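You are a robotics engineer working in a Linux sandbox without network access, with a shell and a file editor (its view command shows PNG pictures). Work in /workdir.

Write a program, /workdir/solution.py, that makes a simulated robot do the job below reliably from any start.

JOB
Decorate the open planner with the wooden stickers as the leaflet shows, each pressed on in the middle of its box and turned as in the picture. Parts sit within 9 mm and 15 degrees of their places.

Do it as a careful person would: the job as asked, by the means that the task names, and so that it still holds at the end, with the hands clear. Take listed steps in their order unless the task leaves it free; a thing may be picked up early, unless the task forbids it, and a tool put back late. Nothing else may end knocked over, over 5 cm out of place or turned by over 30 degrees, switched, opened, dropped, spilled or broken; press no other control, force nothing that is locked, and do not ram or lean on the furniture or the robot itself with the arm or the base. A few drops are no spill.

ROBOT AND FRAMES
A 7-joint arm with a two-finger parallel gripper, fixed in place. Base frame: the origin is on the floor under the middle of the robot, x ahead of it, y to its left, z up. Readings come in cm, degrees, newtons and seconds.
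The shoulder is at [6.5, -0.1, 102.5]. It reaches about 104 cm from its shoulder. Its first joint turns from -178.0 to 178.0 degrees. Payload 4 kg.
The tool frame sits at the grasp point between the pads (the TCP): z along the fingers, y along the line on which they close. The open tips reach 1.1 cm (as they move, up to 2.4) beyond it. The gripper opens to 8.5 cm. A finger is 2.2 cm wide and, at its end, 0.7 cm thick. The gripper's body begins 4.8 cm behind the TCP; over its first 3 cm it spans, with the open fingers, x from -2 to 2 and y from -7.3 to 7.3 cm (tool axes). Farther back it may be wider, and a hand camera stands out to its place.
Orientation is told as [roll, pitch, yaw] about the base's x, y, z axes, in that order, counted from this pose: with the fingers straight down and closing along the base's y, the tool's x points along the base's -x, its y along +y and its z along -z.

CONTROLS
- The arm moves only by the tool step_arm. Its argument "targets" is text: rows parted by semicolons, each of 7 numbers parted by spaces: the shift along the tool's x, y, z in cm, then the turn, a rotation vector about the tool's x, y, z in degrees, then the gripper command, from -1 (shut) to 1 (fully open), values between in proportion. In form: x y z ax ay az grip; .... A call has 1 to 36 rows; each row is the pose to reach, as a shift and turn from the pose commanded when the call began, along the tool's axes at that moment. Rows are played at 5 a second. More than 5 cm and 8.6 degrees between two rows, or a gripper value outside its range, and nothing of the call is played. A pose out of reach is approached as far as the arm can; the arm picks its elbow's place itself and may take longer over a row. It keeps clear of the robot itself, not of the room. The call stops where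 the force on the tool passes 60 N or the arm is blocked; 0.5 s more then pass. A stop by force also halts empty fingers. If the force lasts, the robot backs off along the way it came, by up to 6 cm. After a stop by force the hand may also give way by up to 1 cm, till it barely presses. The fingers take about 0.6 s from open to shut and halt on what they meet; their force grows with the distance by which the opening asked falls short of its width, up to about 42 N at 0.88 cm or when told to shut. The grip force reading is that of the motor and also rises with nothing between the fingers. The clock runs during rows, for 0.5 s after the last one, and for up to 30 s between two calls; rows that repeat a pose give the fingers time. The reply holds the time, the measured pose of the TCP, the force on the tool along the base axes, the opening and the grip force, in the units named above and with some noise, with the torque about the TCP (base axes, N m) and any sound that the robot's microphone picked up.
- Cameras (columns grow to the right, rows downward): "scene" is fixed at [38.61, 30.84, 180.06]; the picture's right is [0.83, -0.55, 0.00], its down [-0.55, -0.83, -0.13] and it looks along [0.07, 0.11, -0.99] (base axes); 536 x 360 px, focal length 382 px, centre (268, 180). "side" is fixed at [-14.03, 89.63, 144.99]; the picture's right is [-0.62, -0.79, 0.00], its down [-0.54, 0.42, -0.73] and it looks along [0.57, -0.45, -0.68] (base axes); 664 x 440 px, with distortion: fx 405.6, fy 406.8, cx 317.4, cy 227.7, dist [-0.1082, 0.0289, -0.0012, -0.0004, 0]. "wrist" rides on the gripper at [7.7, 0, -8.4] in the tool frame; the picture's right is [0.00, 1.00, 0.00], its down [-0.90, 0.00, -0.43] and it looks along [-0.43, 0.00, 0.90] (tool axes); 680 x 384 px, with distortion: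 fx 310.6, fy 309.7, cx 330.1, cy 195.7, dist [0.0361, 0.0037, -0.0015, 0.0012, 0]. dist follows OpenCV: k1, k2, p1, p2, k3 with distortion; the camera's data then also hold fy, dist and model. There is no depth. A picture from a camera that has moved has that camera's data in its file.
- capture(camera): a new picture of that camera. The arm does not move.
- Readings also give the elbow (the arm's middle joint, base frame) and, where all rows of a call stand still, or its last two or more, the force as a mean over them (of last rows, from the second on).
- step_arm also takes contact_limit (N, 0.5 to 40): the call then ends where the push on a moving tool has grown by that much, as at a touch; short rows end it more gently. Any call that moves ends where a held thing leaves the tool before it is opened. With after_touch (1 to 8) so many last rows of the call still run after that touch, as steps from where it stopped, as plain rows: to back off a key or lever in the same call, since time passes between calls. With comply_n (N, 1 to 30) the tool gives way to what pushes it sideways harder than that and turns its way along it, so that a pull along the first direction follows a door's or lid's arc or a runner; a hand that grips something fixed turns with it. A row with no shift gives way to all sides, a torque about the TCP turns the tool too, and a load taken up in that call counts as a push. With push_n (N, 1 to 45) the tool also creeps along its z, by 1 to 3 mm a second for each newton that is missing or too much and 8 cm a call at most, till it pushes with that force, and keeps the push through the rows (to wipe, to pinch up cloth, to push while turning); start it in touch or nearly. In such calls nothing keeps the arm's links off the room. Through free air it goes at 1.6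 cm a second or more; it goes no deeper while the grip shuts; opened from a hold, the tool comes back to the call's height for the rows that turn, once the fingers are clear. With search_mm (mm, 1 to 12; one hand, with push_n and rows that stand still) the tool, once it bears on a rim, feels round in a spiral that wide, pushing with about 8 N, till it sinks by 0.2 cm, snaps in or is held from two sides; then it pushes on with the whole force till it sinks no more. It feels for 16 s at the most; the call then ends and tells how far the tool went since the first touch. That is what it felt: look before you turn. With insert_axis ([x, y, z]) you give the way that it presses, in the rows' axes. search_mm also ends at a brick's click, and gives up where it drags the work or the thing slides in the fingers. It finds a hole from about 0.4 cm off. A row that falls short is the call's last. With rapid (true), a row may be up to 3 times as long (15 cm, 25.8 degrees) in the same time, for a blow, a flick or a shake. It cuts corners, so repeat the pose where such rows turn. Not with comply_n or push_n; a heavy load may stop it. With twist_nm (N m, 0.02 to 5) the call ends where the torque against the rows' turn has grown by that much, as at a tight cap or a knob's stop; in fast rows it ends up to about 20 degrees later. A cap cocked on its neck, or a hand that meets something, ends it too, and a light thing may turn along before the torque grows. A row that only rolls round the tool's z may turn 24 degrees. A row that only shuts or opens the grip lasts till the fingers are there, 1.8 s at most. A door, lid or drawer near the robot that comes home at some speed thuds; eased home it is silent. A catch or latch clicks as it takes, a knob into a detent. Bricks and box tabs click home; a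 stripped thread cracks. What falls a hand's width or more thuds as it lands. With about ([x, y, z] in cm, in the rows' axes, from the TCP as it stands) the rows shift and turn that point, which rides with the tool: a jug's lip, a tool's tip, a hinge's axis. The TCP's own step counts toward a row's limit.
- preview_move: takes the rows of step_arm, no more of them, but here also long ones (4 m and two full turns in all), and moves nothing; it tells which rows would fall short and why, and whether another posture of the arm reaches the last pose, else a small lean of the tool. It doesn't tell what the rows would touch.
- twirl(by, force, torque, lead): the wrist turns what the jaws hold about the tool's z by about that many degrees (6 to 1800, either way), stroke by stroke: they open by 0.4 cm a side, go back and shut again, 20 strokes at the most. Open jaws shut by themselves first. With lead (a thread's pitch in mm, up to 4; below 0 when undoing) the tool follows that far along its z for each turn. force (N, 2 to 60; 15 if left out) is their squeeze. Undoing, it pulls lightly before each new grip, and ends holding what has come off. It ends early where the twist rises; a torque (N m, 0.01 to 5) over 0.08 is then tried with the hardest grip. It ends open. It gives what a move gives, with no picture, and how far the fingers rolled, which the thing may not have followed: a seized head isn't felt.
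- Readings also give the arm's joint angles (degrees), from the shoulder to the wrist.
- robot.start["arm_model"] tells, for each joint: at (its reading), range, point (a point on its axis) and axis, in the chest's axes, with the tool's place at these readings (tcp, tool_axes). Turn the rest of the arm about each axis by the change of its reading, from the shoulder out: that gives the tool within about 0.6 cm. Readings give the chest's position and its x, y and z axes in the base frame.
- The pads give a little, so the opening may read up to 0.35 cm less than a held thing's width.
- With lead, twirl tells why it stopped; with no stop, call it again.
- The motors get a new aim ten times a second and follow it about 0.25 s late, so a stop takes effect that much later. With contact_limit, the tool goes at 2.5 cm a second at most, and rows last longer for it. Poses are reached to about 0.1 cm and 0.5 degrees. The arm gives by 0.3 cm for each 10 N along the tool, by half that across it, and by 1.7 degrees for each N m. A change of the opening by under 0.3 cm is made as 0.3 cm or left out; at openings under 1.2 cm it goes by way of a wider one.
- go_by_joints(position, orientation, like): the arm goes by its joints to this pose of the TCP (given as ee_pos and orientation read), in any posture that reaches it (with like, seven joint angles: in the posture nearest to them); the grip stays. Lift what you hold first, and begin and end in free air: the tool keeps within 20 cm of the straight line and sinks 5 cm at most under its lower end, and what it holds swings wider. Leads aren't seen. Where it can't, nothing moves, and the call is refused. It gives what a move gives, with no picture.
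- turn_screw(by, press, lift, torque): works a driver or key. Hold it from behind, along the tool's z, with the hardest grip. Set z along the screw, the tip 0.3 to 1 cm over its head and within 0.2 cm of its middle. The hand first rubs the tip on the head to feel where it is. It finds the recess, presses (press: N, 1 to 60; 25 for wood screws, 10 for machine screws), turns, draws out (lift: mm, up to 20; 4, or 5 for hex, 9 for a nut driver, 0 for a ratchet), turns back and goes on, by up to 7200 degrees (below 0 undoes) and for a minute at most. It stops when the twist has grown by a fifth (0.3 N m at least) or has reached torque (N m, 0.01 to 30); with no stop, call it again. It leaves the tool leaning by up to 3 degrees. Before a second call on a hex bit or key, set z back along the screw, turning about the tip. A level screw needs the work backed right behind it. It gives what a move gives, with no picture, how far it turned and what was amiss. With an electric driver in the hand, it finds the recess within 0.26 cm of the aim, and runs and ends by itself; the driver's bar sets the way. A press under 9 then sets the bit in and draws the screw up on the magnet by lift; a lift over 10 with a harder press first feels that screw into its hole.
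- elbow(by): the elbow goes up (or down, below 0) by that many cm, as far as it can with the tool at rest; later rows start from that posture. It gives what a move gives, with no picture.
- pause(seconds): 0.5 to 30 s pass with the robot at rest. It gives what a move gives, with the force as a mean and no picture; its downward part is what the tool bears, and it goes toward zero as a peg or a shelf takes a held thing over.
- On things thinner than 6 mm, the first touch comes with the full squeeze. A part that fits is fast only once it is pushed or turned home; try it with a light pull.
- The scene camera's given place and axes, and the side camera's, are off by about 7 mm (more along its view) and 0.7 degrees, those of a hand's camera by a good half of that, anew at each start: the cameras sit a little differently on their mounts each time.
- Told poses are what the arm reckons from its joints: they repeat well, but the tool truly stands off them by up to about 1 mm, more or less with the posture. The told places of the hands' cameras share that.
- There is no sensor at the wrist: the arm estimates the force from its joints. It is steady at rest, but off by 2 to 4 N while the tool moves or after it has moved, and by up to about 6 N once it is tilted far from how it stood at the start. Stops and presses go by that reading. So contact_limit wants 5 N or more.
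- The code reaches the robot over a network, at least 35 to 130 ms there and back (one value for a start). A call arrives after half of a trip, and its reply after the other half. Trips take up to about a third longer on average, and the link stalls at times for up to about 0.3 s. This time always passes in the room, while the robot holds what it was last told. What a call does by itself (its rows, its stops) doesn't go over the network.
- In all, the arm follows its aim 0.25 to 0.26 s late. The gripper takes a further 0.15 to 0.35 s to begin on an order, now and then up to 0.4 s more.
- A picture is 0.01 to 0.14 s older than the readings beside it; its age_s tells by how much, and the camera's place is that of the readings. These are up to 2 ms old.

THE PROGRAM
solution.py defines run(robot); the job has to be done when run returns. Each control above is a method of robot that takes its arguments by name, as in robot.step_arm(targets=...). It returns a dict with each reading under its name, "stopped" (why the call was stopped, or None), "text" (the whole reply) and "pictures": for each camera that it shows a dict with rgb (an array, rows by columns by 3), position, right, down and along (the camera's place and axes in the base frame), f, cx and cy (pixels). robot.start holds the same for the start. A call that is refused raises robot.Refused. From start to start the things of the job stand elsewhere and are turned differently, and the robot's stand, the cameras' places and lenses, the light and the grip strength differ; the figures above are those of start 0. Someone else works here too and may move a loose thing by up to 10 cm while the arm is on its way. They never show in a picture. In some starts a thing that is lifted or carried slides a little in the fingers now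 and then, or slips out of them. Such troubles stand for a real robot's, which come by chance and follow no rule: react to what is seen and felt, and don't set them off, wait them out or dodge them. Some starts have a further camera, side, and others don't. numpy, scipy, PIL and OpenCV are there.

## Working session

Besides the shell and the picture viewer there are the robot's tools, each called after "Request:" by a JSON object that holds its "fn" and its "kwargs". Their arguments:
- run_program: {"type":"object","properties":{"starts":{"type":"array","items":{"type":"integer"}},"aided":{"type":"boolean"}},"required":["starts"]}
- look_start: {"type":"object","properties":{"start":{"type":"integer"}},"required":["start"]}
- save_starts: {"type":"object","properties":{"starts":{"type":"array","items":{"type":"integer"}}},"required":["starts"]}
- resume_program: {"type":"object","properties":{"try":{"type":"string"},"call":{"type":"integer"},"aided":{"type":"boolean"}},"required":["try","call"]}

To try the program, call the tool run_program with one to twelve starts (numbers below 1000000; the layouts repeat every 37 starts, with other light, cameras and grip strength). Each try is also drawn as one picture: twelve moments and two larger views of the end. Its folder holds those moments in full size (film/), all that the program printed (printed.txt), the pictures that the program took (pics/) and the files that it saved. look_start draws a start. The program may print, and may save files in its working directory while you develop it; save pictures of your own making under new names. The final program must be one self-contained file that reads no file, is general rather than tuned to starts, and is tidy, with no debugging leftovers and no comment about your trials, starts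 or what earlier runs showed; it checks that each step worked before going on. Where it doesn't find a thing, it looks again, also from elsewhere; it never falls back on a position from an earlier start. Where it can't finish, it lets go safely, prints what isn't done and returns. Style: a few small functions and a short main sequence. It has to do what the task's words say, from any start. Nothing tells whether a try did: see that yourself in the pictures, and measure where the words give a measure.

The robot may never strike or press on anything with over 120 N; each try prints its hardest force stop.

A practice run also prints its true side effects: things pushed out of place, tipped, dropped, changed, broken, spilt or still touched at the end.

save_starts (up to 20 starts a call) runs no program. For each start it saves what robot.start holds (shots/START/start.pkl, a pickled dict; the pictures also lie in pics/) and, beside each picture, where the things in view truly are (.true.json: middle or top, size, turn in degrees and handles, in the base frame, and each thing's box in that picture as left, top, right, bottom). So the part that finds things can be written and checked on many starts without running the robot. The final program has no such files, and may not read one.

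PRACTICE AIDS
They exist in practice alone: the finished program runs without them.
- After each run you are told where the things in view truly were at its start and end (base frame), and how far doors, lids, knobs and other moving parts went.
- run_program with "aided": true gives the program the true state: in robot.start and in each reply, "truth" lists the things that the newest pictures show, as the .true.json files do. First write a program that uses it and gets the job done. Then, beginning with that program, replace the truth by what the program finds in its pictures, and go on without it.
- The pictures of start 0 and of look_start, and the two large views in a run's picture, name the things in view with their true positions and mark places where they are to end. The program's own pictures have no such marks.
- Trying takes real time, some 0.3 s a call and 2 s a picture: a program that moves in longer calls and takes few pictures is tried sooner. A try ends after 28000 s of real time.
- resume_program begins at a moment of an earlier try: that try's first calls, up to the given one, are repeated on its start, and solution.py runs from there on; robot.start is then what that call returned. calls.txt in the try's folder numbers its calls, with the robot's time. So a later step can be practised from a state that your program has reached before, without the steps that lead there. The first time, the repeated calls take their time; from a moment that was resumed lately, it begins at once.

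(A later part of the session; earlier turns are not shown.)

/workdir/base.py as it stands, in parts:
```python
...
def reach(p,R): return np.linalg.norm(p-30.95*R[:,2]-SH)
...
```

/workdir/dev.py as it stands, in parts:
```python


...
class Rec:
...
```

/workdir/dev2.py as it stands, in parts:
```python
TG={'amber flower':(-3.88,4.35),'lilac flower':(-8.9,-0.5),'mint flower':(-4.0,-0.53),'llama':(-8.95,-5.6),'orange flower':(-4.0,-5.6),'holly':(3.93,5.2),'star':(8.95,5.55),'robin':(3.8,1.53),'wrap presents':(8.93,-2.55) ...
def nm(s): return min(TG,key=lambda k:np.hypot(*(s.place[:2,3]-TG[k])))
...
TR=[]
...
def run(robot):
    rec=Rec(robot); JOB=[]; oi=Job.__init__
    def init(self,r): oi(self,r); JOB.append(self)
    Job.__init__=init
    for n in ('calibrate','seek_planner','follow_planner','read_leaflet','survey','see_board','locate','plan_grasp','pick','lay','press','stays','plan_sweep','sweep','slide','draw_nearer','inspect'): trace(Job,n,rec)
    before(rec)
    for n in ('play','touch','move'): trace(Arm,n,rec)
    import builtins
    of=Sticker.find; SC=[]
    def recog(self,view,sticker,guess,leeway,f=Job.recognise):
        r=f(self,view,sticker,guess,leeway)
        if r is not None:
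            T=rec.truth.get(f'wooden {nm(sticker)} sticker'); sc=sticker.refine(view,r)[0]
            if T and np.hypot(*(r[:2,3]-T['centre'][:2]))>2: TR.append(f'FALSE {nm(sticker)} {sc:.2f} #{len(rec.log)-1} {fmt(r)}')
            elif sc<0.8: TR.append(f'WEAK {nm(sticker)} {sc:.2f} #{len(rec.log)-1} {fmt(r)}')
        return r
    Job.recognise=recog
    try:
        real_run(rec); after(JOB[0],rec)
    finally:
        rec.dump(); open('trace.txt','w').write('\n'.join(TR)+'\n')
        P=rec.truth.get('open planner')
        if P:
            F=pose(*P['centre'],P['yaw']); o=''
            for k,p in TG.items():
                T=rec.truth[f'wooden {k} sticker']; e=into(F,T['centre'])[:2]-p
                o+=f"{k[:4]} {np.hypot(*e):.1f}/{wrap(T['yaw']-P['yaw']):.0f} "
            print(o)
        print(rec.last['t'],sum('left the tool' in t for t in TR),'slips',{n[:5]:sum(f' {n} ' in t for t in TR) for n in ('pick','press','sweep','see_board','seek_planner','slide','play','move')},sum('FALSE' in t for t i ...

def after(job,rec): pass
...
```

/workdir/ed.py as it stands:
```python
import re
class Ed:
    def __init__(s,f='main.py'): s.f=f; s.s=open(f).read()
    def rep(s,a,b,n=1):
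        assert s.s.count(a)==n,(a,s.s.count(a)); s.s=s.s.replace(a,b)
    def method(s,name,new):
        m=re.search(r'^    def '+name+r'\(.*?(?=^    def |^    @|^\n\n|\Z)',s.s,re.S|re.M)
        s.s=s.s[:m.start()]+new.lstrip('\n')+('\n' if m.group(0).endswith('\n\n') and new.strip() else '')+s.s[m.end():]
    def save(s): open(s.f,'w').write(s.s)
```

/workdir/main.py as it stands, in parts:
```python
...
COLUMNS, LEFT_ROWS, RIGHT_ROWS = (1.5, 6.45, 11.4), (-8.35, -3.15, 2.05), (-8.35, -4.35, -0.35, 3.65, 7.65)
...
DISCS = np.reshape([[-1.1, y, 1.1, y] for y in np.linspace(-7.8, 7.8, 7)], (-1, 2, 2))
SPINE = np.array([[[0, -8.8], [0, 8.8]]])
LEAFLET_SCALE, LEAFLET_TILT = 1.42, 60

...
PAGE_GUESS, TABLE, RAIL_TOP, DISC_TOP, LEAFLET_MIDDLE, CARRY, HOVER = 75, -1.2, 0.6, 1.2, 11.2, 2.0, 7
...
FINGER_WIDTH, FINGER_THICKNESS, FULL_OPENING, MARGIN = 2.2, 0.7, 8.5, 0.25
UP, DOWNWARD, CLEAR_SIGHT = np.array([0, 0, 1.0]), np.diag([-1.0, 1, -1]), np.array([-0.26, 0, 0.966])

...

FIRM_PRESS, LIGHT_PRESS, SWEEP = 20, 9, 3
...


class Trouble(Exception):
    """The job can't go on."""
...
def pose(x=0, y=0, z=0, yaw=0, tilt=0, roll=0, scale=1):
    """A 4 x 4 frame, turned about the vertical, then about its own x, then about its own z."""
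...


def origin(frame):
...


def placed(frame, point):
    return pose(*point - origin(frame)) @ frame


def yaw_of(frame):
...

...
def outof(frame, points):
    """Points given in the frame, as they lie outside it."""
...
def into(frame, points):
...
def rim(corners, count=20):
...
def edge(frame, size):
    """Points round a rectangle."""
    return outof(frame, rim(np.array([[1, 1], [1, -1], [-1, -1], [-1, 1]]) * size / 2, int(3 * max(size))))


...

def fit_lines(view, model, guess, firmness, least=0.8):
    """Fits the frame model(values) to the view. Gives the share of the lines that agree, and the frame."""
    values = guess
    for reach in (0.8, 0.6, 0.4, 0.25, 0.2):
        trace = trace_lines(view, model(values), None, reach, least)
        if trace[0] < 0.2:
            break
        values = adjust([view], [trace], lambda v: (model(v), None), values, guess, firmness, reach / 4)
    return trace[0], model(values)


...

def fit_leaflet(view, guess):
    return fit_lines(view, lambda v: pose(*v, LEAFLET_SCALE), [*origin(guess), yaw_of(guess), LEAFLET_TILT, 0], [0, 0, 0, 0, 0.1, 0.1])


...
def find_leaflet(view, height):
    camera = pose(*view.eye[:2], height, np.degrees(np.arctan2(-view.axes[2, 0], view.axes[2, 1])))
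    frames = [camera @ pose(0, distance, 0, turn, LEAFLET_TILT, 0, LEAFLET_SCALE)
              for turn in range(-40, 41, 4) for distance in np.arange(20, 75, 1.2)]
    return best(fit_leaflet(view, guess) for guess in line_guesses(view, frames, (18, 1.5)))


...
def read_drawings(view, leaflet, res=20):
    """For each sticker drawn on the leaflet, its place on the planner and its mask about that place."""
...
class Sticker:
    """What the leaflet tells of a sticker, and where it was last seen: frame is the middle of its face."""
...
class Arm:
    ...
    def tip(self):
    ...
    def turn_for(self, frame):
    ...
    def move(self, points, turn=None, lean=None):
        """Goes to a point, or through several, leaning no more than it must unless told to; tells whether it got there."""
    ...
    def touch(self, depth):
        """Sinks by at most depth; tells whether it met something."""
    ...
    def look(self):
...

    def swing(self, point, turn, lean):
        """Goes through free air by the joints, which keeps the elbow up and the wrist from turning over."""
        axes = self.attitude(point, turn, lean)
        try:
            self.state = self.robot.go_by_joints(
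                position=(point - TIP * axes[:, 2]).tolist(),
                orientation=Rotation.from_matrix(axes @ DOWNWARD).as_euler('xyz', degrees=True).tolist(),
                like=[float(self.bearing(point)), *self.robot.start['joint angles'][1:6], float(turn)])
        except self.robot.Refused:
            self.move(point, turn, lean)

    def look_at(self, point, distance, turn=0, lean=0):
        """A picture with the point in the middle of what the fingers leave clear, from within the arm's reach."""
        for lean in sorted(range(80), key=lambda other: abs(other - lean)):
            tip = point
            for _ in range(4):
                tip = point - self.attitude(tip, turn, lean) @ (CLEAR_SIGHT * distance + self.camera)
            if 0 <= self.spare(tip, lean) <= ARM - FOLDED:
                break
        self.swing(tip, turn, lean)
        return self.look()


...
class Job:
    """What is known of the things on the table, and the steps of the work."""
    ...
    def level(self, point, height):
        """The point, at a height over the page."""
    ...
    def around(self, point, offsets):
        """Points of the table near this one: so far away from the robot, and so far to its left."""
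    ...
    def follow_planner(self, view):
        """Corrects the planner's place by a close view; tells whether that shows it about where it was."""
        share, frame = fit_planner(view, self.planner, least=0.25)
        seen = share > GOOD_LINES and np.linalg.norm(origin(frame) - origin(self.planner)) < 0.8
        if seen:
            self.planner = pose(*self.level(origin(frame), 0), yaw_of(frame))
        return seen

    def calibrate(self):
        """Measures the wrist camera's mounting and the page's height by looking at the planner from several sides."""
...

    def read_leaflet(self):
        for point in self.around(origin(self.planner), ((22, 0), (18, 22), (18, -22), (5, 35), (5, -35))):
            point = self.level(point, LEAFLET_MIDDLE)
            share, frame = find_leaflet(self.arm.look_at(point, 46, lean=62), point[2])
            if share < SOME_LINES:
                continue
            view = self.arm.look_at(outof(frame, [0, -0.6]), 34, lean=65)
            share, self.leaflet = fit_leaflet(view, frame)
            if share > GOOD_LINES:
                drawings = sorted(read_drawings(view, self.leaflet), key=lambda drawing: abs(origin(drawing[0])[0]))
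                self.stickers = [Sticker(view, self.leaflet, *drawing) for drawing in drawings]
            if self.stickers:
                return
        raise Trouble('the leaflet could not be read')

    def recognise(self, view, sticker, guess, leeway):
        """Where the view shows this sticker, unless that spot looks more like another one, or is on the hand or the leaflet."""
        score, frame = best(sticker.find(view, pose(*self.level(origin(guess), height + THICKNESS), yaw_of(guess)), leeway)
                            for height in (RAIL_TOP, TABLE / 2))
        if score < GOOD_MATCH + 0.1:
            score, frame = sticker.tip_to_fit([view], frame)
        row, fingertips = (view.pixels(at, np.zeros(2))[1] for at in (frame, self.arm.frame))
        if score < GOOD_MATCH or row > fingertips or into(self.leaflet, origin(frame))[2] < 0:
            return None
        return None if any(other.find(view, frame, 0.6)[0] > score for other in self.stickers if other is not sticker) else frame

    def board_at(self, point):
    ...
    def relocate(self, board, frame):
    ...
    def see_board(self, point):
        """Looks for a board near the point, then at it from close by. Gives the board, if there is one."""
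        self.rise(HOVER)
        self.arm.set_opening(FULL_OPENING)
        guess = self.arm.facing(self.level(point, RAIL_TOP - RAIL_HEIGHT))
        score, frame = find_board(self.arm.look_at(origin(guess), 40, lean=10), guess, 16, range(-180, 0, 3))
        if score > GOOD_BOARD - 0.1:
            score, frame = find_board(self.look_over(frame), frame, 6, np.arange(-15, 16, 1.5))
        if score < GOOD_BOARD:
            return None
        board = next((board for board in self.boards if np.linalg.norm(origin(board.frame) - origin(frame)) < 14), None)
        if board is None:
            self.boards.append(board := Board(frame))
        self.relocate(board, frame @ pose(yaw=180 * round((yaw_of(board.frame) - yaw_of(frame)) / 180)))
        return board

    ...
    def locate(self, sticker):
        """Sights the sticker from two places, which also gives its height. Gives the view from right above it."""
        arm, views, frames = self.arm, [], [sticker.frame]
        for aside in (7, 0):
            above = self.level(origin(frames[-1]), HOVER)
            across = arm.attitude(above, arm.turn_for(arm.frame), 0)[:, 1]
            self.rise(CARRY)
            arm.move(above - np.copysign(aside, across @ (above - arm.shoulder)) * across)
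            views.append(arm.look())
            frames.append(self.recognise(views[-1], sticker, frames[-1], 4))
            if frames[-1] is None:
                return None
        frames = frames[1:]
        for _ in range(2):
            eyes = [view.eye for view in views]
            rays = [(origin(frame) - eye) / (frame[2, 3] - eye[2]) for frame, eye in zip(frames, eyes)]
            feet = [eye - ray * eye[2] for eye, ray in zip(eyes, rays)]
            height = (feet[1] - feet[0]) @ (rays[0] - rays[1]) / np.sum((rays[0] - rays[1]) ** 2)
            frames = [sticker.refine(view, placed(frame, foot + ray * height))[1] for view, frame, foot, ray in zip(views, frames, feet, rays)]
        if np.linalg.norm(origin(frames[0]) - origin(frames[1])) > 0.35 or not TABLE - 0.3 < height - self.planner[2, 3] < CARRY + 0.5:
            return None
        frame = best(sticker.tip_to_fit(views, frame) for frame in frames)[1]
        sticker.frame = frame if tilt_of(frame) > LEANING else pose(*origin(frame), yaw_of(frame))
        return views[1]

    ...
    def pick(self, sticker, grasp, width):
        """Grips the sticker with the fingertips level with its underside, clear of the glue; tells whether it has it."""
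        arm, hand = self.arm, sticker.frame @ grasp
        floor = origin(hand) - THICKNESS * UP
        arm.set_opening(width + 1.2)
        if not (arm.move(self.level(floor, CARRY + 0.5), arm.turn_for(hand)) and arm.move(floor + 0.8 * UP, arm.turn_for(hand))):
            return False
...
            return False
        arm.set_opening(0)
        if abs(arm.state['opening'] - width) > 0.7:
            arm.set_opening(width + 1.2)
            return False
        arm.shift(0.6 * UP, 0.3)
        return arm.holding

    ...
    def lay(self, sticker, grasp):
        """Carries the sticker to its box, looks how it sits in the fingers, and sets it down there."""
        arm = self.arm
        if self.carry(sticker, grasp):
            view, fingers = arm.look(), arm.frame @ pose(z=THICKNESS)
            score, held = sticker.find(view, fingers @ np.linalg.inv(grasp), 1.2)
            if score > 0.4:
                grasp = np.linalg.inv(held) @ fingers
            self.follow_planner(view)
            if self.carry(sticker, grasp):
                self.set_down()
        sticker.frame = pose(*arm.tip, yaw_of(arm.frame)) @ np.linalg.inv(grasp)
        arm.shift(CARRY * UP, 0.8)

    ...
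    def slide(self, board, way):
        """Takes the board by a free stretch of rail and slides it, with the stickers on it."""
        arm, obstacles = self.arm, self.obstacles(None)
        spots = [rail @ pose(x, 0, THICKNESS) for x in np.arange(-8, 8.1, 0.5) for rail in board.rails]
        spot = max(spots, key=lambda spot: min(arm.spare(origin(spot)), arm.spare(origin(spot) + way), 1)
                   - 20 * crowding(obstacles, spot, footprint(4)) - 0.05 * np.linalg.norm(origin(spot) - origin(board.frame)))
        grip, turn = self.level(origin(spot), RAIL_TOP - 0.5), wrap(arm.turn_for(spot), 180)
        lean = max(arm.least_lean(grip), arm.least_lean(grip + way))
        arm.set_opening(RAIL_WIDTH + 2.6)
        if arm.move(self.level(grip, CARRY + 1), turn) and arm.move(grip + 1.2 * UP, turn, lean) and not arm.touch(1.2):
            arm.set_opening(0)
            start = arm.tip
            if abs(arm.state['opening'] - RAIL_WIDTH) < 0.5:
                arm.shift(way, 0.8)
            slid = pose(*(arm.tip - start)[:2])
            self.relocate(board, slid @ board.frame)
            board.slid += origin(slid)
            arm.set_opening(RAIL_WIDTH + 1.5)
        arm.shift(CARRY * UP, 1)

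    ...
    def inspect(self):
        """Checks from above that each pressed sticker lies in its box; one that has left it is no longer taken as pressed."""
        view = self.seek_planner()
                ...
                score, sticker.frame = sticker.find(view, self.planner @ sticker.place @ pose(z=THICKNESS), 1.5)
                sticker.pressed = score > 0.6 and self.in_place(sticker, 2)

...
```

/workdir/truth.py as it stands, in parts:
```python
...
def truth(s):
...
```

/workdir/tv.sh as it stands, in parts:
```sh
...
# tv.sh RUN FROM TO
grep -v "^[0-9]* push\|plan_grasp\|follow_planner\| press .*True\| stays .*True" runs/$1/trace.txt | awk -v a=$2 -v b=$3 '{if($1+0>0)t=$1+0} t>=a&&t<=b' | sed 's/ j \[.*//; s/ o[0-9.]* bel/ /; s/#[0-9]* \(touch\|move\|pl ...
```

View /workdir/v/a.png

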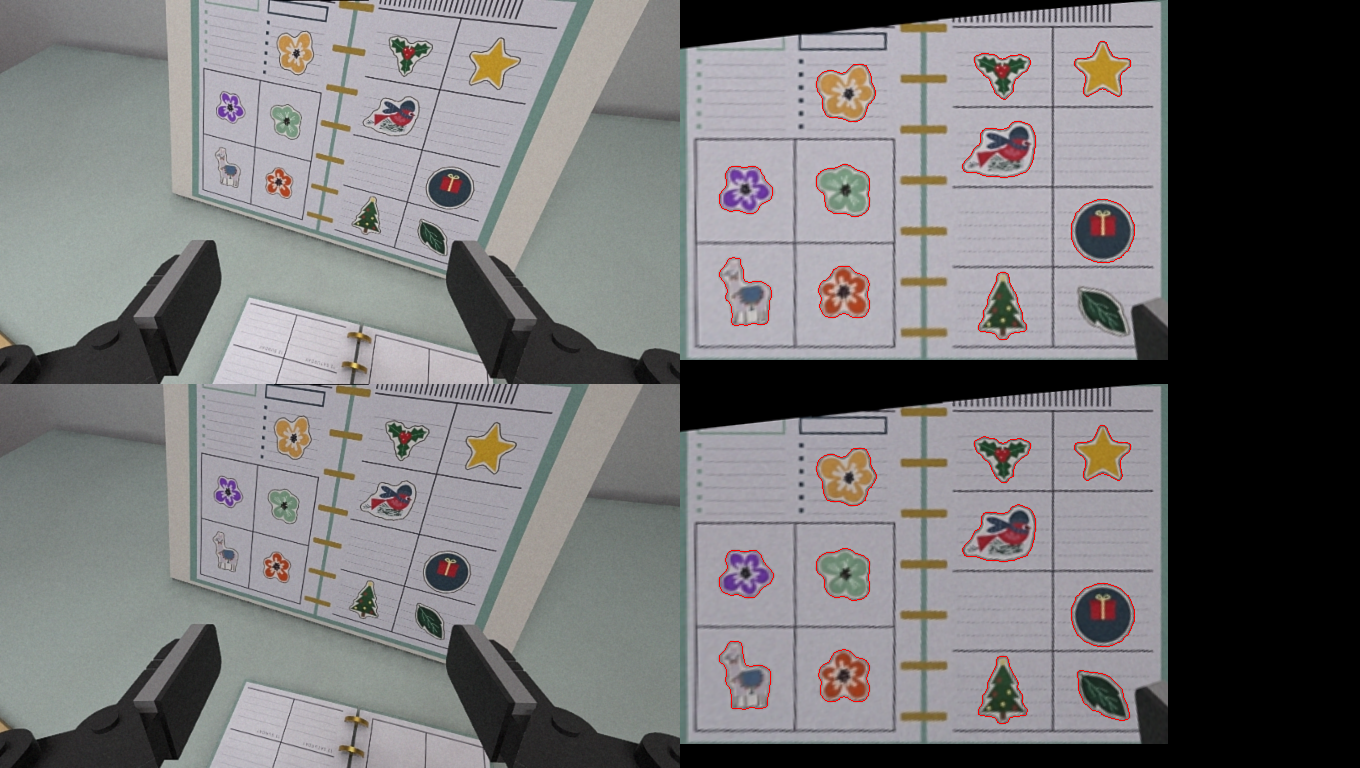

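```bash
cd /workdir && cp main.py main_v5.py && python - <<'E'
from ed import Ed
e=Ed()
e.method('read_leaflet','''
    def seek_leaflet(self):
        for point in self.around(origin(self.planner), ((22, 0), (18, 22), (18, -22), (5, 35), (5, -35))):
            point = self.level(point, LEAFLET_MIDDLE)
            share, frame = find_leaflet(self.arm.look_at(point, 46, lean=62), point[2])
            if share < SOME_LINES:
                continue
            share, self.leaflet = fit_leaflet(self.arm.look_at(origin(frame), 34, lean=65), frame)
            if share > GOOD_LINES:
                return
        raise Trouble('the leaflet was not found')

    def read_part(self, aim):
        """The stickers that a close view of this point of the leaflet shows whole, each with its distance from the point."""
        view = self.arm.look_at(outof(self.leaflet, aim), 31, lean=65)
        share, frame = fit_leaflet(view, self.leaflet, least=0.5)
        return [(np.hypot(*place[:2, 3] - aim), Sticker(view, frame, place, *drawing)) for place, *drawing in read_drawings(view, frame)
                if share > GOOD_LINES and self.arm.sees(view, frame @ place, 2.2)]

    def read_leaflet(self):
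        """Reads the leaflet quarter by quarter. The stickers nearest to the spine will be done first."""
        for _ in range(3):
            self.seek_leaflet()
            parts = [self.read_part(aim) for aim in product((-4.5, 4.5), (-4.5, 3.5))]
            if all(parts):
                for _, sticker in sorted(sum(parts, []), key=lambda reading: reading[0]):
                    if all(distance(sticker.place, other.place) > 2 for other in self.stickers):
                        self.stickers.append(sticker)
                return self.stickers.sort(key=lambda sticker: abs(sticker.place[0, 3]))
        raise Trouble('the leaflet could not be read')
''')
e.rep('''def fit_leaflet(view, guess):
    return fit_lines(view, lambda v: pose(*v, LEAFLET_SCALE), [*origin(guess), yaw_of(guess), LEAFLET_TILT, 0], [0, 0, 0, 0, 0.1, 0.1])
''','''def fit_leaflet(view, guess, least=0.8):
    values = [*origin(guess), yaw_of(guess), LEAFLET_TILT, 0]
    return fit_lines(view, lambda v: pose(*v, LEAFLET_SCALE), values, [0, 0, 0, 0, 0.1, 0.1], least)
''')
e.rep("def fit_lines(view, model, guess, firmness, least=0.8):","def fit_lines(view, model, guess, firmness, least):")
e.rep('''    def swing(self, point''','''    def sees(self, view, frame, radius=0):
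        """Whether the view just taken shows all within radius of the frame's middle, above the fingertips."""
        pixels = view.pixels(frame, CORNERS * radius)
        fingertips = view.pixels(self.frame, np.array([-FINGER_WIDTH / 2, 0]))[1]
        return np.all((0 < pixels) & (pixels < [view.rgb.shape[1], fingertips]))

    def swing(self, point''')
e.rep('''        row, fingertips = (view.pixels(at, np.zeros(2))[1] for at in (frame, self.arm.frame))
        if score < GOOD_MATCH or row > fingertips or into''','''        if score < GOOD_MATCH or not self.arm.sees(view, frame) or into''')
e.rep("rim(np.array([[1, 1], [1, -1], [-1, -1], [-1, 1]]) * size / 2,","rim(CORNERS * size / 2,")
e.rep("SPINE = np.array([[[0, -8.8], [0, 8.8]]])\n","SPINE = np.array([[[0, -8.8], [0, 8.8]]])\n")
e.rep("UP, DOWNWARD, CLEAR_SIGHT =","CORNERS = np.array([[1, 1], [1, -1], [-1, -1], [-1, 1]])\nUP, DOWNWARD, CLEAR_SIGHT =")
e.rep('''def placed(frame, point):''','''def distance(frame, other):
    return np.linalg.norm(origin(frame) - origin(other))


def placed(frame, point):''')
e.rep("np.linalg.norm(origin(frame) - origin(self.planner)) < 0.8","distance(frame, self.planner) < 0.8")
e.rep("np.linalg.norm(origin(board.frame) - origin(frame)) < 14","distance(board.frame, frame) < 14")
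e.rep("np.linalg.norm(origin(frames[0]) - origin(frames[1])) > 0.35","distance(*frames) > 0.35")
e.rep("np.linalg.norm(origin(spot) - origin(board.frame))","distance(spot, board.frame)")
e.rep("""pose(0, distance, 0, turn, LEAFLET_TILT, 0, LEAFLET_SCALE)
              for turn in range(-40, 41, 4) for distance in""","""pose(0, ahead, 0, turn, LEAFLET_TILT, 0, LEAFLET_SCALE)
              for turn in range(-40, 41, 4) for ahead in""")
e.rep("def look_at(self, point, distance, turn=0, lean=0):","def look_at(self, point, away, turn=0, lean=0):")
e.rep("CLEAR_SIGHT * distance + self.camera","CLEAR_SIGHT * away + self.camera")
e.rep('"""A picture with the point in the middle of what the fingers leave clear, from within the arm\'s reach."""','"""A picture from so far away, with the point in the middle of what the fingers leave clear."""')
e.save()
E
cat > x_views.py <<'E'

def real_run(robot):
    op=Job.read_part; P=[]
    def rp(self,aim):
        r=op(self,aim); P.append(r); return r
    Job.read_part=rp
    job=Job(robot); job.calibrate(); job.read_leaflet(); T=robot.truth
    print(round(yaw_of(job.planner),1),T['open planner']['yaw'],job.arm.mount.round(2),len(job.stickers),[len(p) for p in P])
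    print('err',max(np.hypot(*(s.place[:2,3]-TG[nm(s)])) for s in job.stickers).round(2),max(np.hypot(*(s.place[:2,3]-TG[nm(s)])) for p in P for _,s in p).round(2),' '.join(f"{nm(s)[:4]}{sum(nm(o)==nm(s) for p in P for _,o in p)}" for s in job.stickers))
    robot.truth.clear()
E
cat main.py dev.py dev2.py x_views.py > solution.py
```

```text
(no output)
```

Request:
{"fn": "run_program", "kwargs": {"starts": [1003,5,35,24], "aided": true}}

```text
start 1003: the program ran to its end; ended at 78 s after 40 calls; force stops 0; side effects: none; picture: runs/037_start1003/film.png
truly, at the start (base frame, cm): open planner middle [33.7, 44.2, 75.2], turned 135.0 degrees; wooden robin sticker middle [-3.3, 67.6, 76.0], turned -54.0 degrees; wooden mint flower sticker middle [0.3, 60.9, 76.0], turned -70.0 degrees; wooden fir tree sticker middle [4.2, 54.4, 76.0], turned -57.0 degrees; wooden orange flower sticker middle [4.2, 71.5, 76.0], turned -66.0 degrees; wooden holly sticker middle [7.5, 64.7, 76.0], turned -51.0 degrees; wooden llama sticker middle [11.5, 58.4, 76.0], turned -64.0 degrees; wooden leaf sticker middle [39.3, 22.3, 76.0], turned -42.0 degrees; wooden wrap presents sticker middle [44.2, 16.7, 76.0], turned -58.0 degrees; wooden lilac flower sticker middle [49.2, 11.0, 76.0], turned -45.0 degrees; wooden star sticker middle [45.7, 27.9, 76.0], turned -54.0 degrees; wooden amber flower sticker middle [50.5, 22.2, 76.0], turned -39.0 degrees; short sticker board middle [47.4, 19.5, 74.9], turned -49.0 degrees
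truly, at the end (base frame, cm): open planner middle [33.7, 44.2, 75.2], turned 135.0 degrees; wooden robin sticker middle [-3.3, 67.6, 76.0], turned -54.0 degrees; wooden mint flower sticker middle [0.3, 60.9, 76.0], turned -70.0 degrees; wooden fir tree sticker middle [4.2, 54.4, 76.0], turned -57.0 degrees; wooden orange flower sticker middle [4.2, 71.5, 76.0], turned -66.0 degrees; wooden holly sticker middle [7.5, 64.7, 76.0], turned -51.0 degrees; wooden llama sticker middle [11.5, 58.4, 76.0], turned -64.0 degrees; wooden leaf sticker middle [39.3, 22.3, 76.0], turned -42.0 degrees; wooden wrap presents sticker middle [44.2, 16.7, 76.0], turned -58.0 degrees; wooden lilac flower sticker middle [49.2, 11.0, 76.0], turned -45.0 degrees; wooden star sticker middle [45.7, 27.9, 76.0], turned -54.0 degrees; wooden amber flower sticker middle [50.5, 22.2, 76.0], turned -39.0 degrees; sticker leaflet middle [48.8, 67.9, 87.3], turned -51.0 degrees; short sticker board middle [47.4, 19.5, 74.9], turned -49.0 degrees
135.1 135.0 [-0.07 -0.51 -0.47 -0.27  0.62 -0.14] 11 [6, 4, 6, 6]
err 0.05 0.05 robi2 ambe2 holl2 fir 1 oran2 mint3 lila3 llam2 star2 wrap2 leaf1
77.5 0 slips {'pick': 0, 'press': 0, 'sweep': 0, 'see_b': 0, 'seek_': 1, 'slide': 0, 'play': 0, 'move': 0} 0 0

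start 5: the program ran to its end; ended at 75 s after 40 calls; force stops 0; side effects: none; picture: runs/037_start5/film.png
truly, at the start (base frame, cm): open planner middle [39.4, 40.7, 75.2], turned 40.0 degrees; wooden robin sticker middle [9.9, 59.4, 76.0], turned -42.0 degrees; wooden mint flower sticker middle [14.8, 53.7, 76.0], turned -58.0 degrees; wooden fir tree sticker middle [20.0, 48.2, 76.0], turned -45.0 degrees; wooden orange flower sticker middle [16.3, 64.9, 76.0], turned -54.0 degrees; wooden holly sticker middle [21.0, 59.0, 76.0], turned -39.0 degrees; wooden llama sticker middle [26.3, 53.6, 76.0], turned -52.0 degrees; wooden leaf sticker middle [53.8, 15.5, 76.0], turned -38.0 degrees; wooden wrap presents sticker middle [59.1, 10.2, 76.0], turned -54.0 degrees; wooden lilac flower sticker middle [64.5, 4.9, 76.0], turned -41.0 degrees; wooden star sticker middle [59.8, 21.6, 76.0], turned -50.0 degrees; wooden amber flower sticker middle [65.0, 16.2, 76.0], turned -35.0 degrees; long sticker board middle [18.0, 56.4, 74.9], turned -49.0 degrees
truly, at the end (base frame, cm): open planner middle [39.4, 40.7, 75.2], turned 40.0 degrees; wooden robin sticker middle [9.9, 59.4, 76.0], turned -42.0 degrees; wooden mint flower sticker middle [14.8, 53.7, 76.0], turned -58.0 degrees; wooden fir tree sticker middle [20.0, 48.2, 76.0], turned -45.0 degrees; wooden orange flower sticker middle [16.3, 64.9, 76.0], turned -54.0 degrees; wooden holly sticker middle [21.0, 59.0, 76.0], turned -39.0 degrees; wooden llama sticker middle [26.3, 53.6, 76.0], turned -52.0 degrees; wooden leaf sticker middle [53.8, 15.5, 76.0], turned -38.0 degrees; wooden wrap presents sticker middle [59.1, 10.2, 76.0], turned -54.0 degrees; wooden lilac flower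 sticker middle [64.5, 4.9, 76.0], turned -41.0 degrees; wooden star sticker middle [59.8, 21.6, 76.0], turned -50.0 degrees; wooden amber flower sticker middle [65.0, 16.2, 76.0], turned -35.0 degrees; sticker leaflet middle [58.5, 60.5, 87.3], turned -43.0 degrees; short sticker board middle [62.1, 13.2, 74.9], turned -45.0 degrees; long sticker board middle [18.0, 56.4, 74.9], turned -49.0 degrees
40.2 40.0 [ 0.19 -0.17  0.09 -0.08 -0.08 -0.29] 11 [8, 6, 8, 4]
err 0.05 0.08 robi4 ambe2 holl2 fir 2 oran2 mint3 lila3 llam2 wrap2 star2 leaf2
74.4 0 slips {'pick': 0, 'press': 0, 'sweep': 0, 'see_b': 0, 'seek_': 1, 'slide': 0, 'play': 0, 'move': 0} 0 0

start 35: the program ran to its end; ended at 74 s after 40 calls; force stops 0; side effects: none; picture: runs/037_start35/film.png
truly, at the start (base frame, cm): open planner middle [35.3, 41.2, 75.2], turned -49.0 degrees; wooden robin sticker middle [3.0, 58.8, 76.0], turned -39.0 degrees; wooden mint flower sticker middle [8.2, 53.3, 76.0], turned -55.0 degrees; wooden fir tree sticker middle [13.6, 48.0, 76.0], turned -42.0 degrees; wooden orange flower sticker middle [9.2, 64.5, 76.0], turned -51.0 degrees; wooden holly sticker middle [14.1, 58.8, 76.0], turned -36.0 degrees; wooden llama sticker middle [19.6, 53.7, 76.0], turned -49.0 degrees; wooden leaf sticker middle [46.2, 15.7, 76.0], turned -38.0 degrees; wooden wrap presents sticker middle [51.5, 10.5, 76.0], turned -54.0 degrees; wooden lilac flower sticker middle [56.8, 5.1, 76.0], turned -41.0 degrees; wooden star sticker middle [52.2, 21.8, 76.0], turned -50.0 degrees; wooden amber flower sticker middle [57.4, 16.4, 76.0], turned -35.0 degrees; long sticker board middle [11.3, 56.1, 74.9], turned -46.0 degrees
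truly, at the end (base frame, cm): open planner middle [35.3, 41.2, 75.2], turned -49.0 degrees; wooden robin sticker middle [3.0, 58.8, 76.0], turned -39.0 degrees; wooden mint flower sticker middle [8.2, 53.3, 76.0], turned -55.0 degrees; wooden fir tree sticker middle [13.6, 48.0, 76.0], turned -42.0 degrees; wooden orange flower sticker middle [9.2, 64.5, 76.0], turned -51.0 degrees; wooden holly sticker middle [14.1, 58.8, 76.0], turned -36.0 degrees; wooden llama sticker middle [19.6, 53.7, 76.0], turned -49.0 degrees; wooden leaf sticker middle [46.2, 15.7, 76.0], turned -38.0 degrees; wooden wrap presents sticker middle [51.5, 10.5, 76.0], turned -54.0 degrees; wooden lilac flower sticker middle [56.8, 5.1, 76.0], turned -41.0 degrees; wooden star sticker middle [52.2, 21.8, 76.0], turned -50.0 degrees; wooden amber flower sticker middle [57.4, 16.4, 76.0], turned -35.0 degrees; sticker leaflet middle [58.0, 55.8, 87.3], turned -56.0 degrees; short sticker board middle [54.4, 13.4, 74.9], turned -45.0 degrees
-49.4 -49.0 [-0.25 -0.14 -0.48 -0.05 -0.35  0.31] 11 [6, 4, 7, 6]
err 0.08 0.08 robi2 ambe2 holl2 fir 1 oran2 mint3 lila4 llam2 wrap2 star2 leaf1
73.8 0 slips {'pick': 0, 'press': 0, 'sweep': 0, 'see_b': 0, 'seek_': 1, 'slide': 0, 'play': 0, 'move': 0} 0 0

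start 24: the program ran to its end; ended at 76 s after 40 calls; force stops 0; side effects: none; picture: runs/037_start24/film.png
truly, at the start (base frame, cm): open planner middle [35.1, 57.0, 75.2], turned -144.0 degrees; wooden robin sticker middle [1.8, 75.8, 76.0], turned -46.0 degrees; wooden mint flower sticker middle [6.3, 69.7, 76.0], turned -62.0 degrees; wooden fir tree sticker middle [11.1, 63.9, 76.0], turned -49.0 degrees; wooden orange flower sticker middle [8.6, 80.8, 76.0], turned -58.0 degrees; wooden holly sticker middle [12.9, 74.6, 76.0], turned -43.0 degrees; wooden llama sticker middle [17.7, 68.9, 76.0], turned -56.0 degrees; wooden leaf sticker middle [46.2, 29.9, 76.0], turned -38.0 degrees; wooden wrap presents sticker middle [51.5, 24.6, 76.0], turned -54.0 degrees; wooden lilac flower sticker middle [56.8, 19.3, 76.0], turned -41.0 degrees; wooden star sticker middle [52.2, 35.9, 76.0], turned -50.0 degrees; wooden amber flower sticker middle [57.4, 30.6, 76.0], turned -35.0 degrees; long sticker board middle [9.7, 72.2, 74.9], turned -53.0 degrees
truly, at the end (base frame, cm): open planner middle [35.1, 57.0, 75.2], turned -144.0 degrees; wooden robin sticker middle [1.8, 75.8, 76.0], turned -46.0 degrees; wooden mint flower sticker middle [6.3, 69.7, 76.0], turned -62.0 degrees; wooden fir tree sticker middle [11.1, 63.9, 76.0], turned -49.0 degrees; wooden orange flower sticker middle [8.6, 80.8, 76.0], turned -58.0 degrees; wooden holly sticker middle [12.9, 74.6, 76.0], turned -43.0 degrees; wooden llama sticker middle [17.7, 68.9, 76.0], turned -56.0 degrees; wooden leaf sticker middle [46.2, 29.9, 76.0], turned -38.0 degrees; wooden wrap presents sticker middle [51.5, 24.6, 76.0], turned -54.0 degrees; wooden lilac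 flower sticker middle [56.8, 19.3, 76.0], turned -41.0 degrees; wooden star sticker middle [52.2, 35.9, 76.0], turned -50.0 degrees; wooden amber flower sticker middle [57.4, 30.6, 76.0], turned -35.0 degrees; sticker leaflet middle [58.7, 72.8, 87.3], turned -38.0 degrees; short sticker board middle [54.4, 27.6, 74.9], turned -45.0 degrees
-143.6 -144.0 [ 0.13 -0.1   0.26 -0.16 -0.1   0.28] 11 [8, 6, 8, 6]
err 0.05 0.05 robi4 ambe2 holl2 fir 2 oran2 mint4 lila4 llam2 wrap2 star2 leaf2
75.8 0 slips {'pick': 0, 'press': 0, 'sweep': 0, 'see_b': 0, 'seek_': 1, 'slide': 0, 'play': 0, 'move': 0} 0 0
```

```bash
cd /workdir && python - <<'E'
from ed import Ed
e=Ed()
e.rep("product((-4.5, 4.5), (-4.5, 3.5))","product((-COLUMNS[1], COLUMNS[1]), (-5.5, 3.5))")
e.rep("""        if not (arm.move(self.level(floor, CARRY + 0.5), arm.turn_for(hand)) and arm.move(floor + 0.8 * UP, arm.turn_for(hand))):
            return False
        if not arm.touch(1.8) or not -0.55 < arm.tip[2] - floor[2] < 0.32:
""","""        if not arm.move(self.level(floor, CARRY + 0.5), arm.turn_for(hand)) or sticker.refine(arm.look(), sticker.frame)[0] < FAIR_MATCH:
            return False
        if not (arm.move(floor + 0.8 * UP, arm.turn_for(hand)) and arm.touch(1.8) and -0.55 < arm.tip[2] - floor[2] < 0.32):
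""")
e.rep("if score > 0.4:\n","if score > FAIR_MATCH:\n")
e.rep("""FIRM_PRESS, LIGHT_PRESS, SWEEP = 20, 9, 3
SOME_LINES, GOOD_LINES, GOOD_BOARD, GOOD_MATCH, GOOD_PLACE, GOOD_TURN, LEANING = 0.35, 0.7, 0.55, 0.75, 0.4, 7, 13
""","""FIRM_PRESS, LIGHT_PRESS, SWEEP = 20, 9, 3
SOME_LINES, GOOD_LINES, GOOD_BOARD, FAIR_MATCH, GOOD_MATCH = 0.35, 0.7, 0.55, 0.55, 0.75
GOOD_PLACE, GOOD_TURN, LEANING = 0.4, 7, 13
""")
e.rep("sticker.pressed = score > 0.6 and","sticker.pressed = score > FAIR_MATCH and")
e.save()
e=Ed('dev2.py')
e.rep("    Job.recognise=recog\n","""    Job.recognise=recog
    orf=Sticker.refine; LOW={'pick':[],'lay':[],'stays':[],'inspect':[]}
    def refine(self,*a,**k):
        import sys
        r=orf(self,*a,**k); c=sys._getframe(1).f_code.co_name
        if c in LOW: LOW[c].append(round(r[0],2))
        return r
    def find(self,*a,**k):
        import sys
        r=of(self,*a,**k); c=sys._getframe(1).f_code.co_name
        if c in LOW: LOW[c].append(round(r[0],2))
        return r
    Sticker.refine=refine; Sticker.find=find
""")
e.rep("            print(o)\n","            print(o,{k:[float(x) for x in sorted(v)[:3]] for k,v in LOW.items()})\n")
e.save()
E
cat > x_move.py <<'E'

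def before(rec):
    rng=np.random.default_rng(int(abs(rec.start['pictures']['scene']['position'][0])*1000)); n={'pick':0,'lay':0}; op,ol=Job.pick,Job.lay
    def pick(self,s,*a):
        n['pick']+=1; b=self.board_at(origin(s.frame))
        if n['pick']==1 and b: self.relocate(b,b.frame@pose(7.5*np.sign(-into(b.frame,origin(s.frame))[0]-0.1))); TR.append('MOVED board')
        if n['pick']==4: s.frame=s.frame@pose(yaw=rng.uniform(0,360))@pose(9); TR.append('MOVED sticker')
        return op(self,s,*a)
    def lay(self,s,*a):
        n['lay']+=1
        if n['lay'] in (2,5,8):
            d=rng.uniform(4,10); w=rng.uniform(0,360); self.planner=self.planner@pose(d*np.cos(np.radians(w)),d*np.sin(np.radians(w)),0,rng.uniform(-15,15)); TR.append(f'MOVED planner {d:.0f}')
        return ol(self,s,*a)
    Job.pick=pick; Job.lay=lay
E
cat main.py dev.py dev2.py x_move.py > solution.py
```

```text
(no output)
```

Request:
{"fn": "run_program", "kwargs": {"starts": [35,1003], "aided": true}}

```text
start 35: the program ran to its end; ended at 1334 s after 677 calls; force stops 0; side effects: none; picture: runs/038_start35/film.png
truly, at the start (base frame, cm): open planner middle [35.3, 41.2, 75.2], turned -49.0 degrees; wooden robin sticker middle [3.0, 58.8, 76.0], turned -39.0 degrees; wooden mint flower sticker middle [8.2, 53.3, 76.0], turned -55.0 degrees; wooden fir tree sticker middle [13.6, 48.0, 76.0], turned -42.0 degrees; wooden orange flower sticker middle [9.2, 64.5, 76.0], turned -51.0 degrees; wooden holly sticker middle [14.1, 58.8, 76.0], turned -36.0 degrees; wooden llama sticker middle [19.6, 53.7, 76.0], turned -49.0 degrees; wooden leaf sticker middle [46.2, 15.7, 76.0], turned -38.0 degrees; wooden wrap presents sticker middle [51.5, 10.5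, 76.0], turned -54.0 degrees; wooden lilac flower sticker middle [56.8, 5.1, 76.0], turned -41.0 degrees; wooden star sticker middle [52.2, 21.8, 76.0], turned -50.0 degrees; wooden amber flower sticker middle [57.4, 16.4, 76.0], turned -35.0 degrees; long sticker board middle [11.3, 56.1, 74.9], turned -46.0 degrees
truly, at the end (base frame, cm): open planner middle [35.3, 41.1, 75.2], turned -50.0 degrees; wooden robin sticker middle [38.9, 39.3, 75.4], turned -52.0 degrees; wooden mint flower sticker middle [32.3, 43.8, 75.4], turned -49.0 degrees; wooden fir tree sticker middle [33.0, 34.1, 75.4], turned -49.0 degrees; wooden orange flower sticker middle [28.5, 40.6, 75.4], turned -49.0 degrees; wooden holly sticker middle [41.8, 41.6, 75.4], turned -50.0 degrees; wooden llama sticker middle [25.3, 44.3, 75.4], turned -51.0 degrees; wooden leaf sticker middle [36.1, 30.1, 75.4], turned -51.0 degrees; wooden wrap presents sticker middle [39.2, 32.7, 75.4], turned -53.0 degrees; wooden lilac flower sticker middle [29.3, 47.7, 75.4], turned -50.0 degrees; wooden star sticker middle [45.4, 37.9, 75.4], turned -50.0 degrees; wooden amber flower sticker middle [35.9, 47.2, 75.4], turned -49.0 degrees; sticker leaflet middle [58.0, 55.8, 87.3], turned -56.0 degrees; long sticker board middle [11.2, 56.3, 74.9], turned -46.0 degrees; short sticker board middle [54.9, 12.9, 74.9], turned -45.0 degrees
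ambe 0.4/1 lila 0.1/0 mint 0.0/1 llam 0.1/-1 oran 0.1/1 holl 0.2/0 star 0.1/0 robi 0.1/-2 wrap 0.1/-3 fir  0.1/1 leaf 0.1/-1  {'pick': [-0.03, 0.05, 0.88], 'lay': [0.67, 0.72, 0.78], 'stays': [0.11, 0.94, 0.94], 'inspect': [0.91, 0.94, 0.94]}
1333.8 2 slips {'pick': 17, 'press': 12, 'sweep': 0, 'see_b': 4, 'seek_': 5, 'slide': 0, 'play': 2, 'move': 1} 0 0

start 1003: the program ran to its end; ended at 3244 s after 1653 calls; force stops 0; side effects: none; picture: runs/038_start1003/film.png
truly, at the start (base frame, cm): open planner middle [33.7, 44.2, 75.2], turned 135.0 degrees; wooden robin sticker middle [-3.3, 67.6, 76.0], turned -54.0 degrees; wooden mint flower sticker middle [0.3, 60.9, 76.0], turned -70.0 degrees; wooden fir tree sticker middle [4.2, 54.4, 76.0], turned -57.0 degrees; wooden orange flower sticker middle [4.2, 71.5, 76.0], turned -66.0 degrees; wooden holly sticker middle [7.5, 64.7, 76.0], turned -51.0 degrees; wooden llama sticker middle [11.5, 58.4, 76.0], turned -64.0 degrees; wooden leaf sticker middle [39.3, 22.3, 76.0], turned -42.0 degrees; wooden wrap presents sticker middle [44.2, 16.7, 76.0], turned -58.0 degrees; wooden lilac flower sticker middle [49.2, 11.0, 76.0], turned -45.0 degrees; wooden star sticker middle [45.7, 27.9, 76.0], turned -54.0 degrees; wooden amber flower sticker middle [50.5, 22.2, 76.0], turned -39.0 degrees; short sticker board middle [47.4, 19.5, 74.9], turned -49.0 degrees
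truly, at the end (base frame, cm): open planner middle [38.2, 45.1, 75.2], turned 140.0 degrees; wooden robin sticker middle [34.2, 46.3, 75.4], turned 140.0 degrees; wooden mint flower sticker middle [32.8, 41.3, 75.4], turned 143.0 degrees; wooden fir tree sticker middle [39.1, 52.4, 75.4], turned 140.0 degrees; wooden orange flower sticker middle [44.3, 47.1, 75.4], turned 140.0 degrees; wooden holly sticker middle [40.8, 44.9, 75.4], turned 171.0 degrees; wooden llama sticker middle [48.6, 43.5, 75.4], turned 141.0 degrees; wooden leaf sticker middle [35.5, 55.8, 75.4], turned 141.0 degrees; wooden wrap presents sticker middle [33.0, 52.8, 75.4], turned 138.0 degrees; wooden lilac flower sticker middle [45.3, 39.7, 75.4], turned 142.0 degrees; wooden star sticker middle [28.0, 46.6, 75.4], turned 142.0 degrees; wooden amber flower sticker middle [38.4, 39.3, 75.4], turned 141.0 degrees; sticker leaflet middle [48.8, 67.9, 87.3], turned -51.0 degrees; short sticker board middle [47.5, 19.5, 74.9], turned -49.0 degrees; long sticker board middle [3.9, 63.2, 74.9], turned -61.0 degrees
Not done: the sticker for the box at (4, 5) cm on the planner is not pressed on in its place.
Not done: the sticker for the box at (-4, -1) cm on the planner is not pressed on in its place.
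ambe 0.0/1 lila 0.1/2 mint 9.0/3 llam 0.1/1 oran 0.6/0 holl 9.0/31 star 0.2/2 robi 0.1/0 wrap 0.0/-2 fir  0.1/0 leaf 0.1/1  {'pick': [0.06, 0.25, 0.86], 'lay': [0.66, 0.71, 0.81], 'stays': [0.94, 0.94, 0.96], 'inspect': [0.92, 0.92, 0.93]}
3243.8 1 slips {'pick': 16, 'press': 9, 'sweep': 57, 'see_b': 32, 'seek_': 8, 'slide': 0, 'play': 1, 'move': 1} 0 0
```

```bash
cd /workdir; grep -n "MOVED\|(holly\|(mint\|seek_planner\|follow_planner.*False" runs/038_start1003/trace.txt | grep -v plan_grasp | head -48 | sed 's/ o[0-9.]* bel/ /' | cut -c1-150; echo; grep -n "MOVED\|(amber" runs/038_start35/trace.txt | sed 's/ o[0-9.]* bel/ /' | cut -c1-150;
```

```text
1:13 #2 seek_planner () -> view o8.53
9:MOVED board
32:MOVED planner 8
33:333 #37 follow_planner (view) -> False o2.96<26.0 43.6 75.09 135>
37:349 #39 follow_planner (view) -> False o3.91<26.0 43.6 75.09 135>
38:370 #41 seek_planner () -> view o8.53
44:MOVED sticker
86:714 #85 locate (holly) -> view  <7.5 64.7 76.15 -50> true [7.5, 64.7, 76.0] -51.0 0
89:735 #86 pick (holly <-0.3 0.2 0.00 55> 2.43) -> True  <7.5 64.7 76.15 -50> true [7.5, 64.7, 76.5] -51.0 0
90:MOVED planner 8
91:743 #87 follow_planner (view) -> False o2.52<39.4 44.4 75.09 135>
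93:749 #87 lay (holly <-0.3 0.2 0.00 55>) -> None  <32.9 43.5 76.37 135> true [33.1, 43.6, 76.0] 133.0 39
94:760 #89 locate (holly) -> view  <33.1 43.6 76.05 133>t36 true [33.1, 43.6, 76.0] 133.0 39
95:760 #89 follow_planner (view) -> False o3.47<39.4 44.4 75.09 135>
96:776 #91 seek_planner () -> view o8.53
97:776 #91 plan_sweep (holly) -> (<31.5 45.9 75.10 -45> [2.1, -2.1, 0.0]) o8.53
99:790 #91 sweep (holly) -> None  <34.2 42.6 76.05 133>t36 true [34.6, 42.8, 75.8] 158.0 31
100:793 #92 locate (holly) -> None  <34.2 42.6 76.05 133>t36 true [34.6, 42.8, 75.8] 158.0 31
102:820 #96 locate (holly) -> None  <34.6 42.5 74.94 166> true [34.6, 42.8, 75.8] 158.0 31
106:881 #106 locate (holly) -> None  <34.7 42.5 74.94 166> true [34.6, 42.8, 75.8] 158.0 31
123:1049 #128 follow_planner (view) -> False o2.69<32.4 42.9 75.09 136>
134:1108 #133 locate (mint ) -> view  <0.2 61.1 76.19 -69> true [0.2, 61.0, 76.0] -70.0 0
137:1127 #134 pick (mint  <-0.0 0.0 0.00 90> 2.55) -> True  <0.2 61.1 76.19 -69> true [0.2, 61.0, 76.5] -70.0 0
138:MOVED planner 6
139:1137 #135 follow_planner (view) -> False o2.65<27.9 45.7 75.09 135>
141:1143 #135 lay (mint  <-0.0 0.0 0.00 90>) -> None  <31.2 43.2 76.35 135> true [30.7, 43.4, 75.4] 143.0 0
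142:1153 #137 locate (mint ) -> view  <30.8 43.3 75.60 143> true [30.7, 43.4, 75.4] 143.0 0
143:1153 #137 follow_planner (view) -> False o3.67<27.9 45.7 75.09 135>
144:1169 #139 seek_planner () -> view o8.53
146:1169 #139 plan_sweep (mint ) -> (<32.8 41.3 75.30 135> [-2.1, 2.1, 0.0]) o8.53
148:1184 #139 sweep (mint ) -> None  <29.7 44.4 75.60 143> true [30.7, 43.4, 75.4] 143.0 0
149:1194 #141 locate (mint ) -> view  <30.7 43.4 75.58 143> true [30.7, 43.4, 75.4] 143.0 0
152:1194 #141 plan_sweep (mint ) -> (<32.7 41.4 75.28 135> [-2.1, 2.1, 0.0]) o0.0
154:1212 #141 sweep (mint ) -> None  <29.6 44.5 75.58 143> true [30.7, 43.4, 75.4] 143.0 0
155:1221 #143 locate (mint ) -> view  <30.7 43.3 75.45 143> true [30.7, 43.4, 75.4] 143.0 0
158:1221 #143 plan_sweep (mint ) -> (<32.8 41.3 75.15 135> [-2.1, 2.1, 0.0]) o0.0
160:1237 #143 sweep (mint ) -> None  <29.7 44.4 75.45 143> true [30.7, 43.4, 75.4] 143.0 0
161:1246 #145 locate (mint ) -> view  <30.7 43.4 75.55 143> true [30.7, 43.4, 75.4] 143.0 0
164:1246 #145 plan_sweep (mint ) -> (<32.7 41.4 75.25 135> [-2.1, 2.1, 0.0]) o0.0
166:1262 #145 sweep (mint ) -> None  <29.6 44.4 75.55 143> true [30.6, 43.4, 75.4] 143.0 0
167:1272 #147 locate (mint ) -> view  <30.7 43.4 75.56 143> true [30.6, 43.4, 75.4] 143.0 0
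170:1272 #147 plan_sweep (mint ) -> (<32.7 41.4 75.26 135> [-2.1, 2.1, 0.0]) o0.0
172:1288 #147 sweep (mint ) -> None  <29.6 44.4 75.56 143> true [30.6, 43.4, 75.4] 143.0 0
173:1297 #149 locate (mint ) -> view  <30.7 43.4 75.58 143> true [30.6, 43.4, 75.4] 143.0 0
176:1297 #149 plan_sweep (mint ) -> (<32.7 41.4 75.28 135> [-2.1, 2.1, 0.0]) o0.0
178:1313 #149 sweep (mint ) -> None  <29.6 44.4 75.58 143> true [30.6, 43.4, 75.4] 143.0 0
179:1323 #151 locate (mint ) -> view  <30.7 43.4 75.49 143> true [30.6, 43.4, 75.4] 143.0 0
182:1323 #151 plan_sweep (mint ) -> (<32.7 41.4 75.19 135> [-2.1, 2.1, 0.0]) o0.0

9:MOVED board
28:296 #35 locate (amber) -> view  <57.4 16.4 76.24 -34> true [57.4, 16.4, 76.0] -35.0 0
29:296 #35 plan_grasp (amber) -> (<-0.1 0.1 0.00 -120> 2.87) o0.0
31:314 #36 pick (amber <-0.1 0.1 0.00 -120> 2.87) -> True  <57.4 16.4 76.24 -34> true [57.4, 16.4, 76.5] -35.0 0
32:MOVED planner 8
35:331 #37 lay (amber <-0.1 0.1 0.00 -120>) -> None  <42.4 42.5 75.45 -48> true [42.2, 42.4, 75.4] -47.0 0
36:340 #39 locate (amber) -> view  <42.2 42.4 75.58 -48> true [42.2, 42.4, 75.4] -47.0 0
39:354 #41 plan_grasp (amber) -> (<0.0 -0.1 0.00 10> 2.73) o8.48
40:MOVED sticker
41:363 #42 pick (amber <0.0 -0.1 0.00 10> 2.73) -> False  <51.1 41.1 75.58 -8> true [42.2, 42.4, 75.4] -47.0 0
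42:365 #43 locate (amber) -> None  <51.1 41.1 75.58 -8> true [42.2, 42.4, 75.4] -47.0 0
44:393 #47 locate (amber) -> view  <42.2 42.4 75.64 -47> true [42.2, 42.4, 75.4] -47.0 0
46:393 #47 plan_grasp (amber) -> (<0.0 -0.1 0.00 -165> 2.74) o8.48
48:410 #48 pick (amber <0.0 -0.1 0.00 -165> 2.74) -> True  <42.2 42.4 75.64 -47> true [42.2, 42.4, 75.9] -47.0 0
51:420 #49 lay (amber <0.0 -0.1 0.00 -165>) -> None  <36.2 47.0 75.84 -49> true [35.9, 47.2, 75.4] -49.0 0
52:429 #51 locate (amber) -> view  <35.9 47.2 75.70 -49> true [35.9, 47.2, 75.4] -49.0 0
58:452 #51 press (amber) -> True  <35.9 47.2 75.70 -49> true [35.9, 47.2, 75.4] -49.0 0
59:454 #52 stays (amber) -> True  <35.9 47.2 75.64 -49> true [35.9, 47.2, 75.4] -49.0 0
90:MOVED planner 6
130:MOVED planner 5
```

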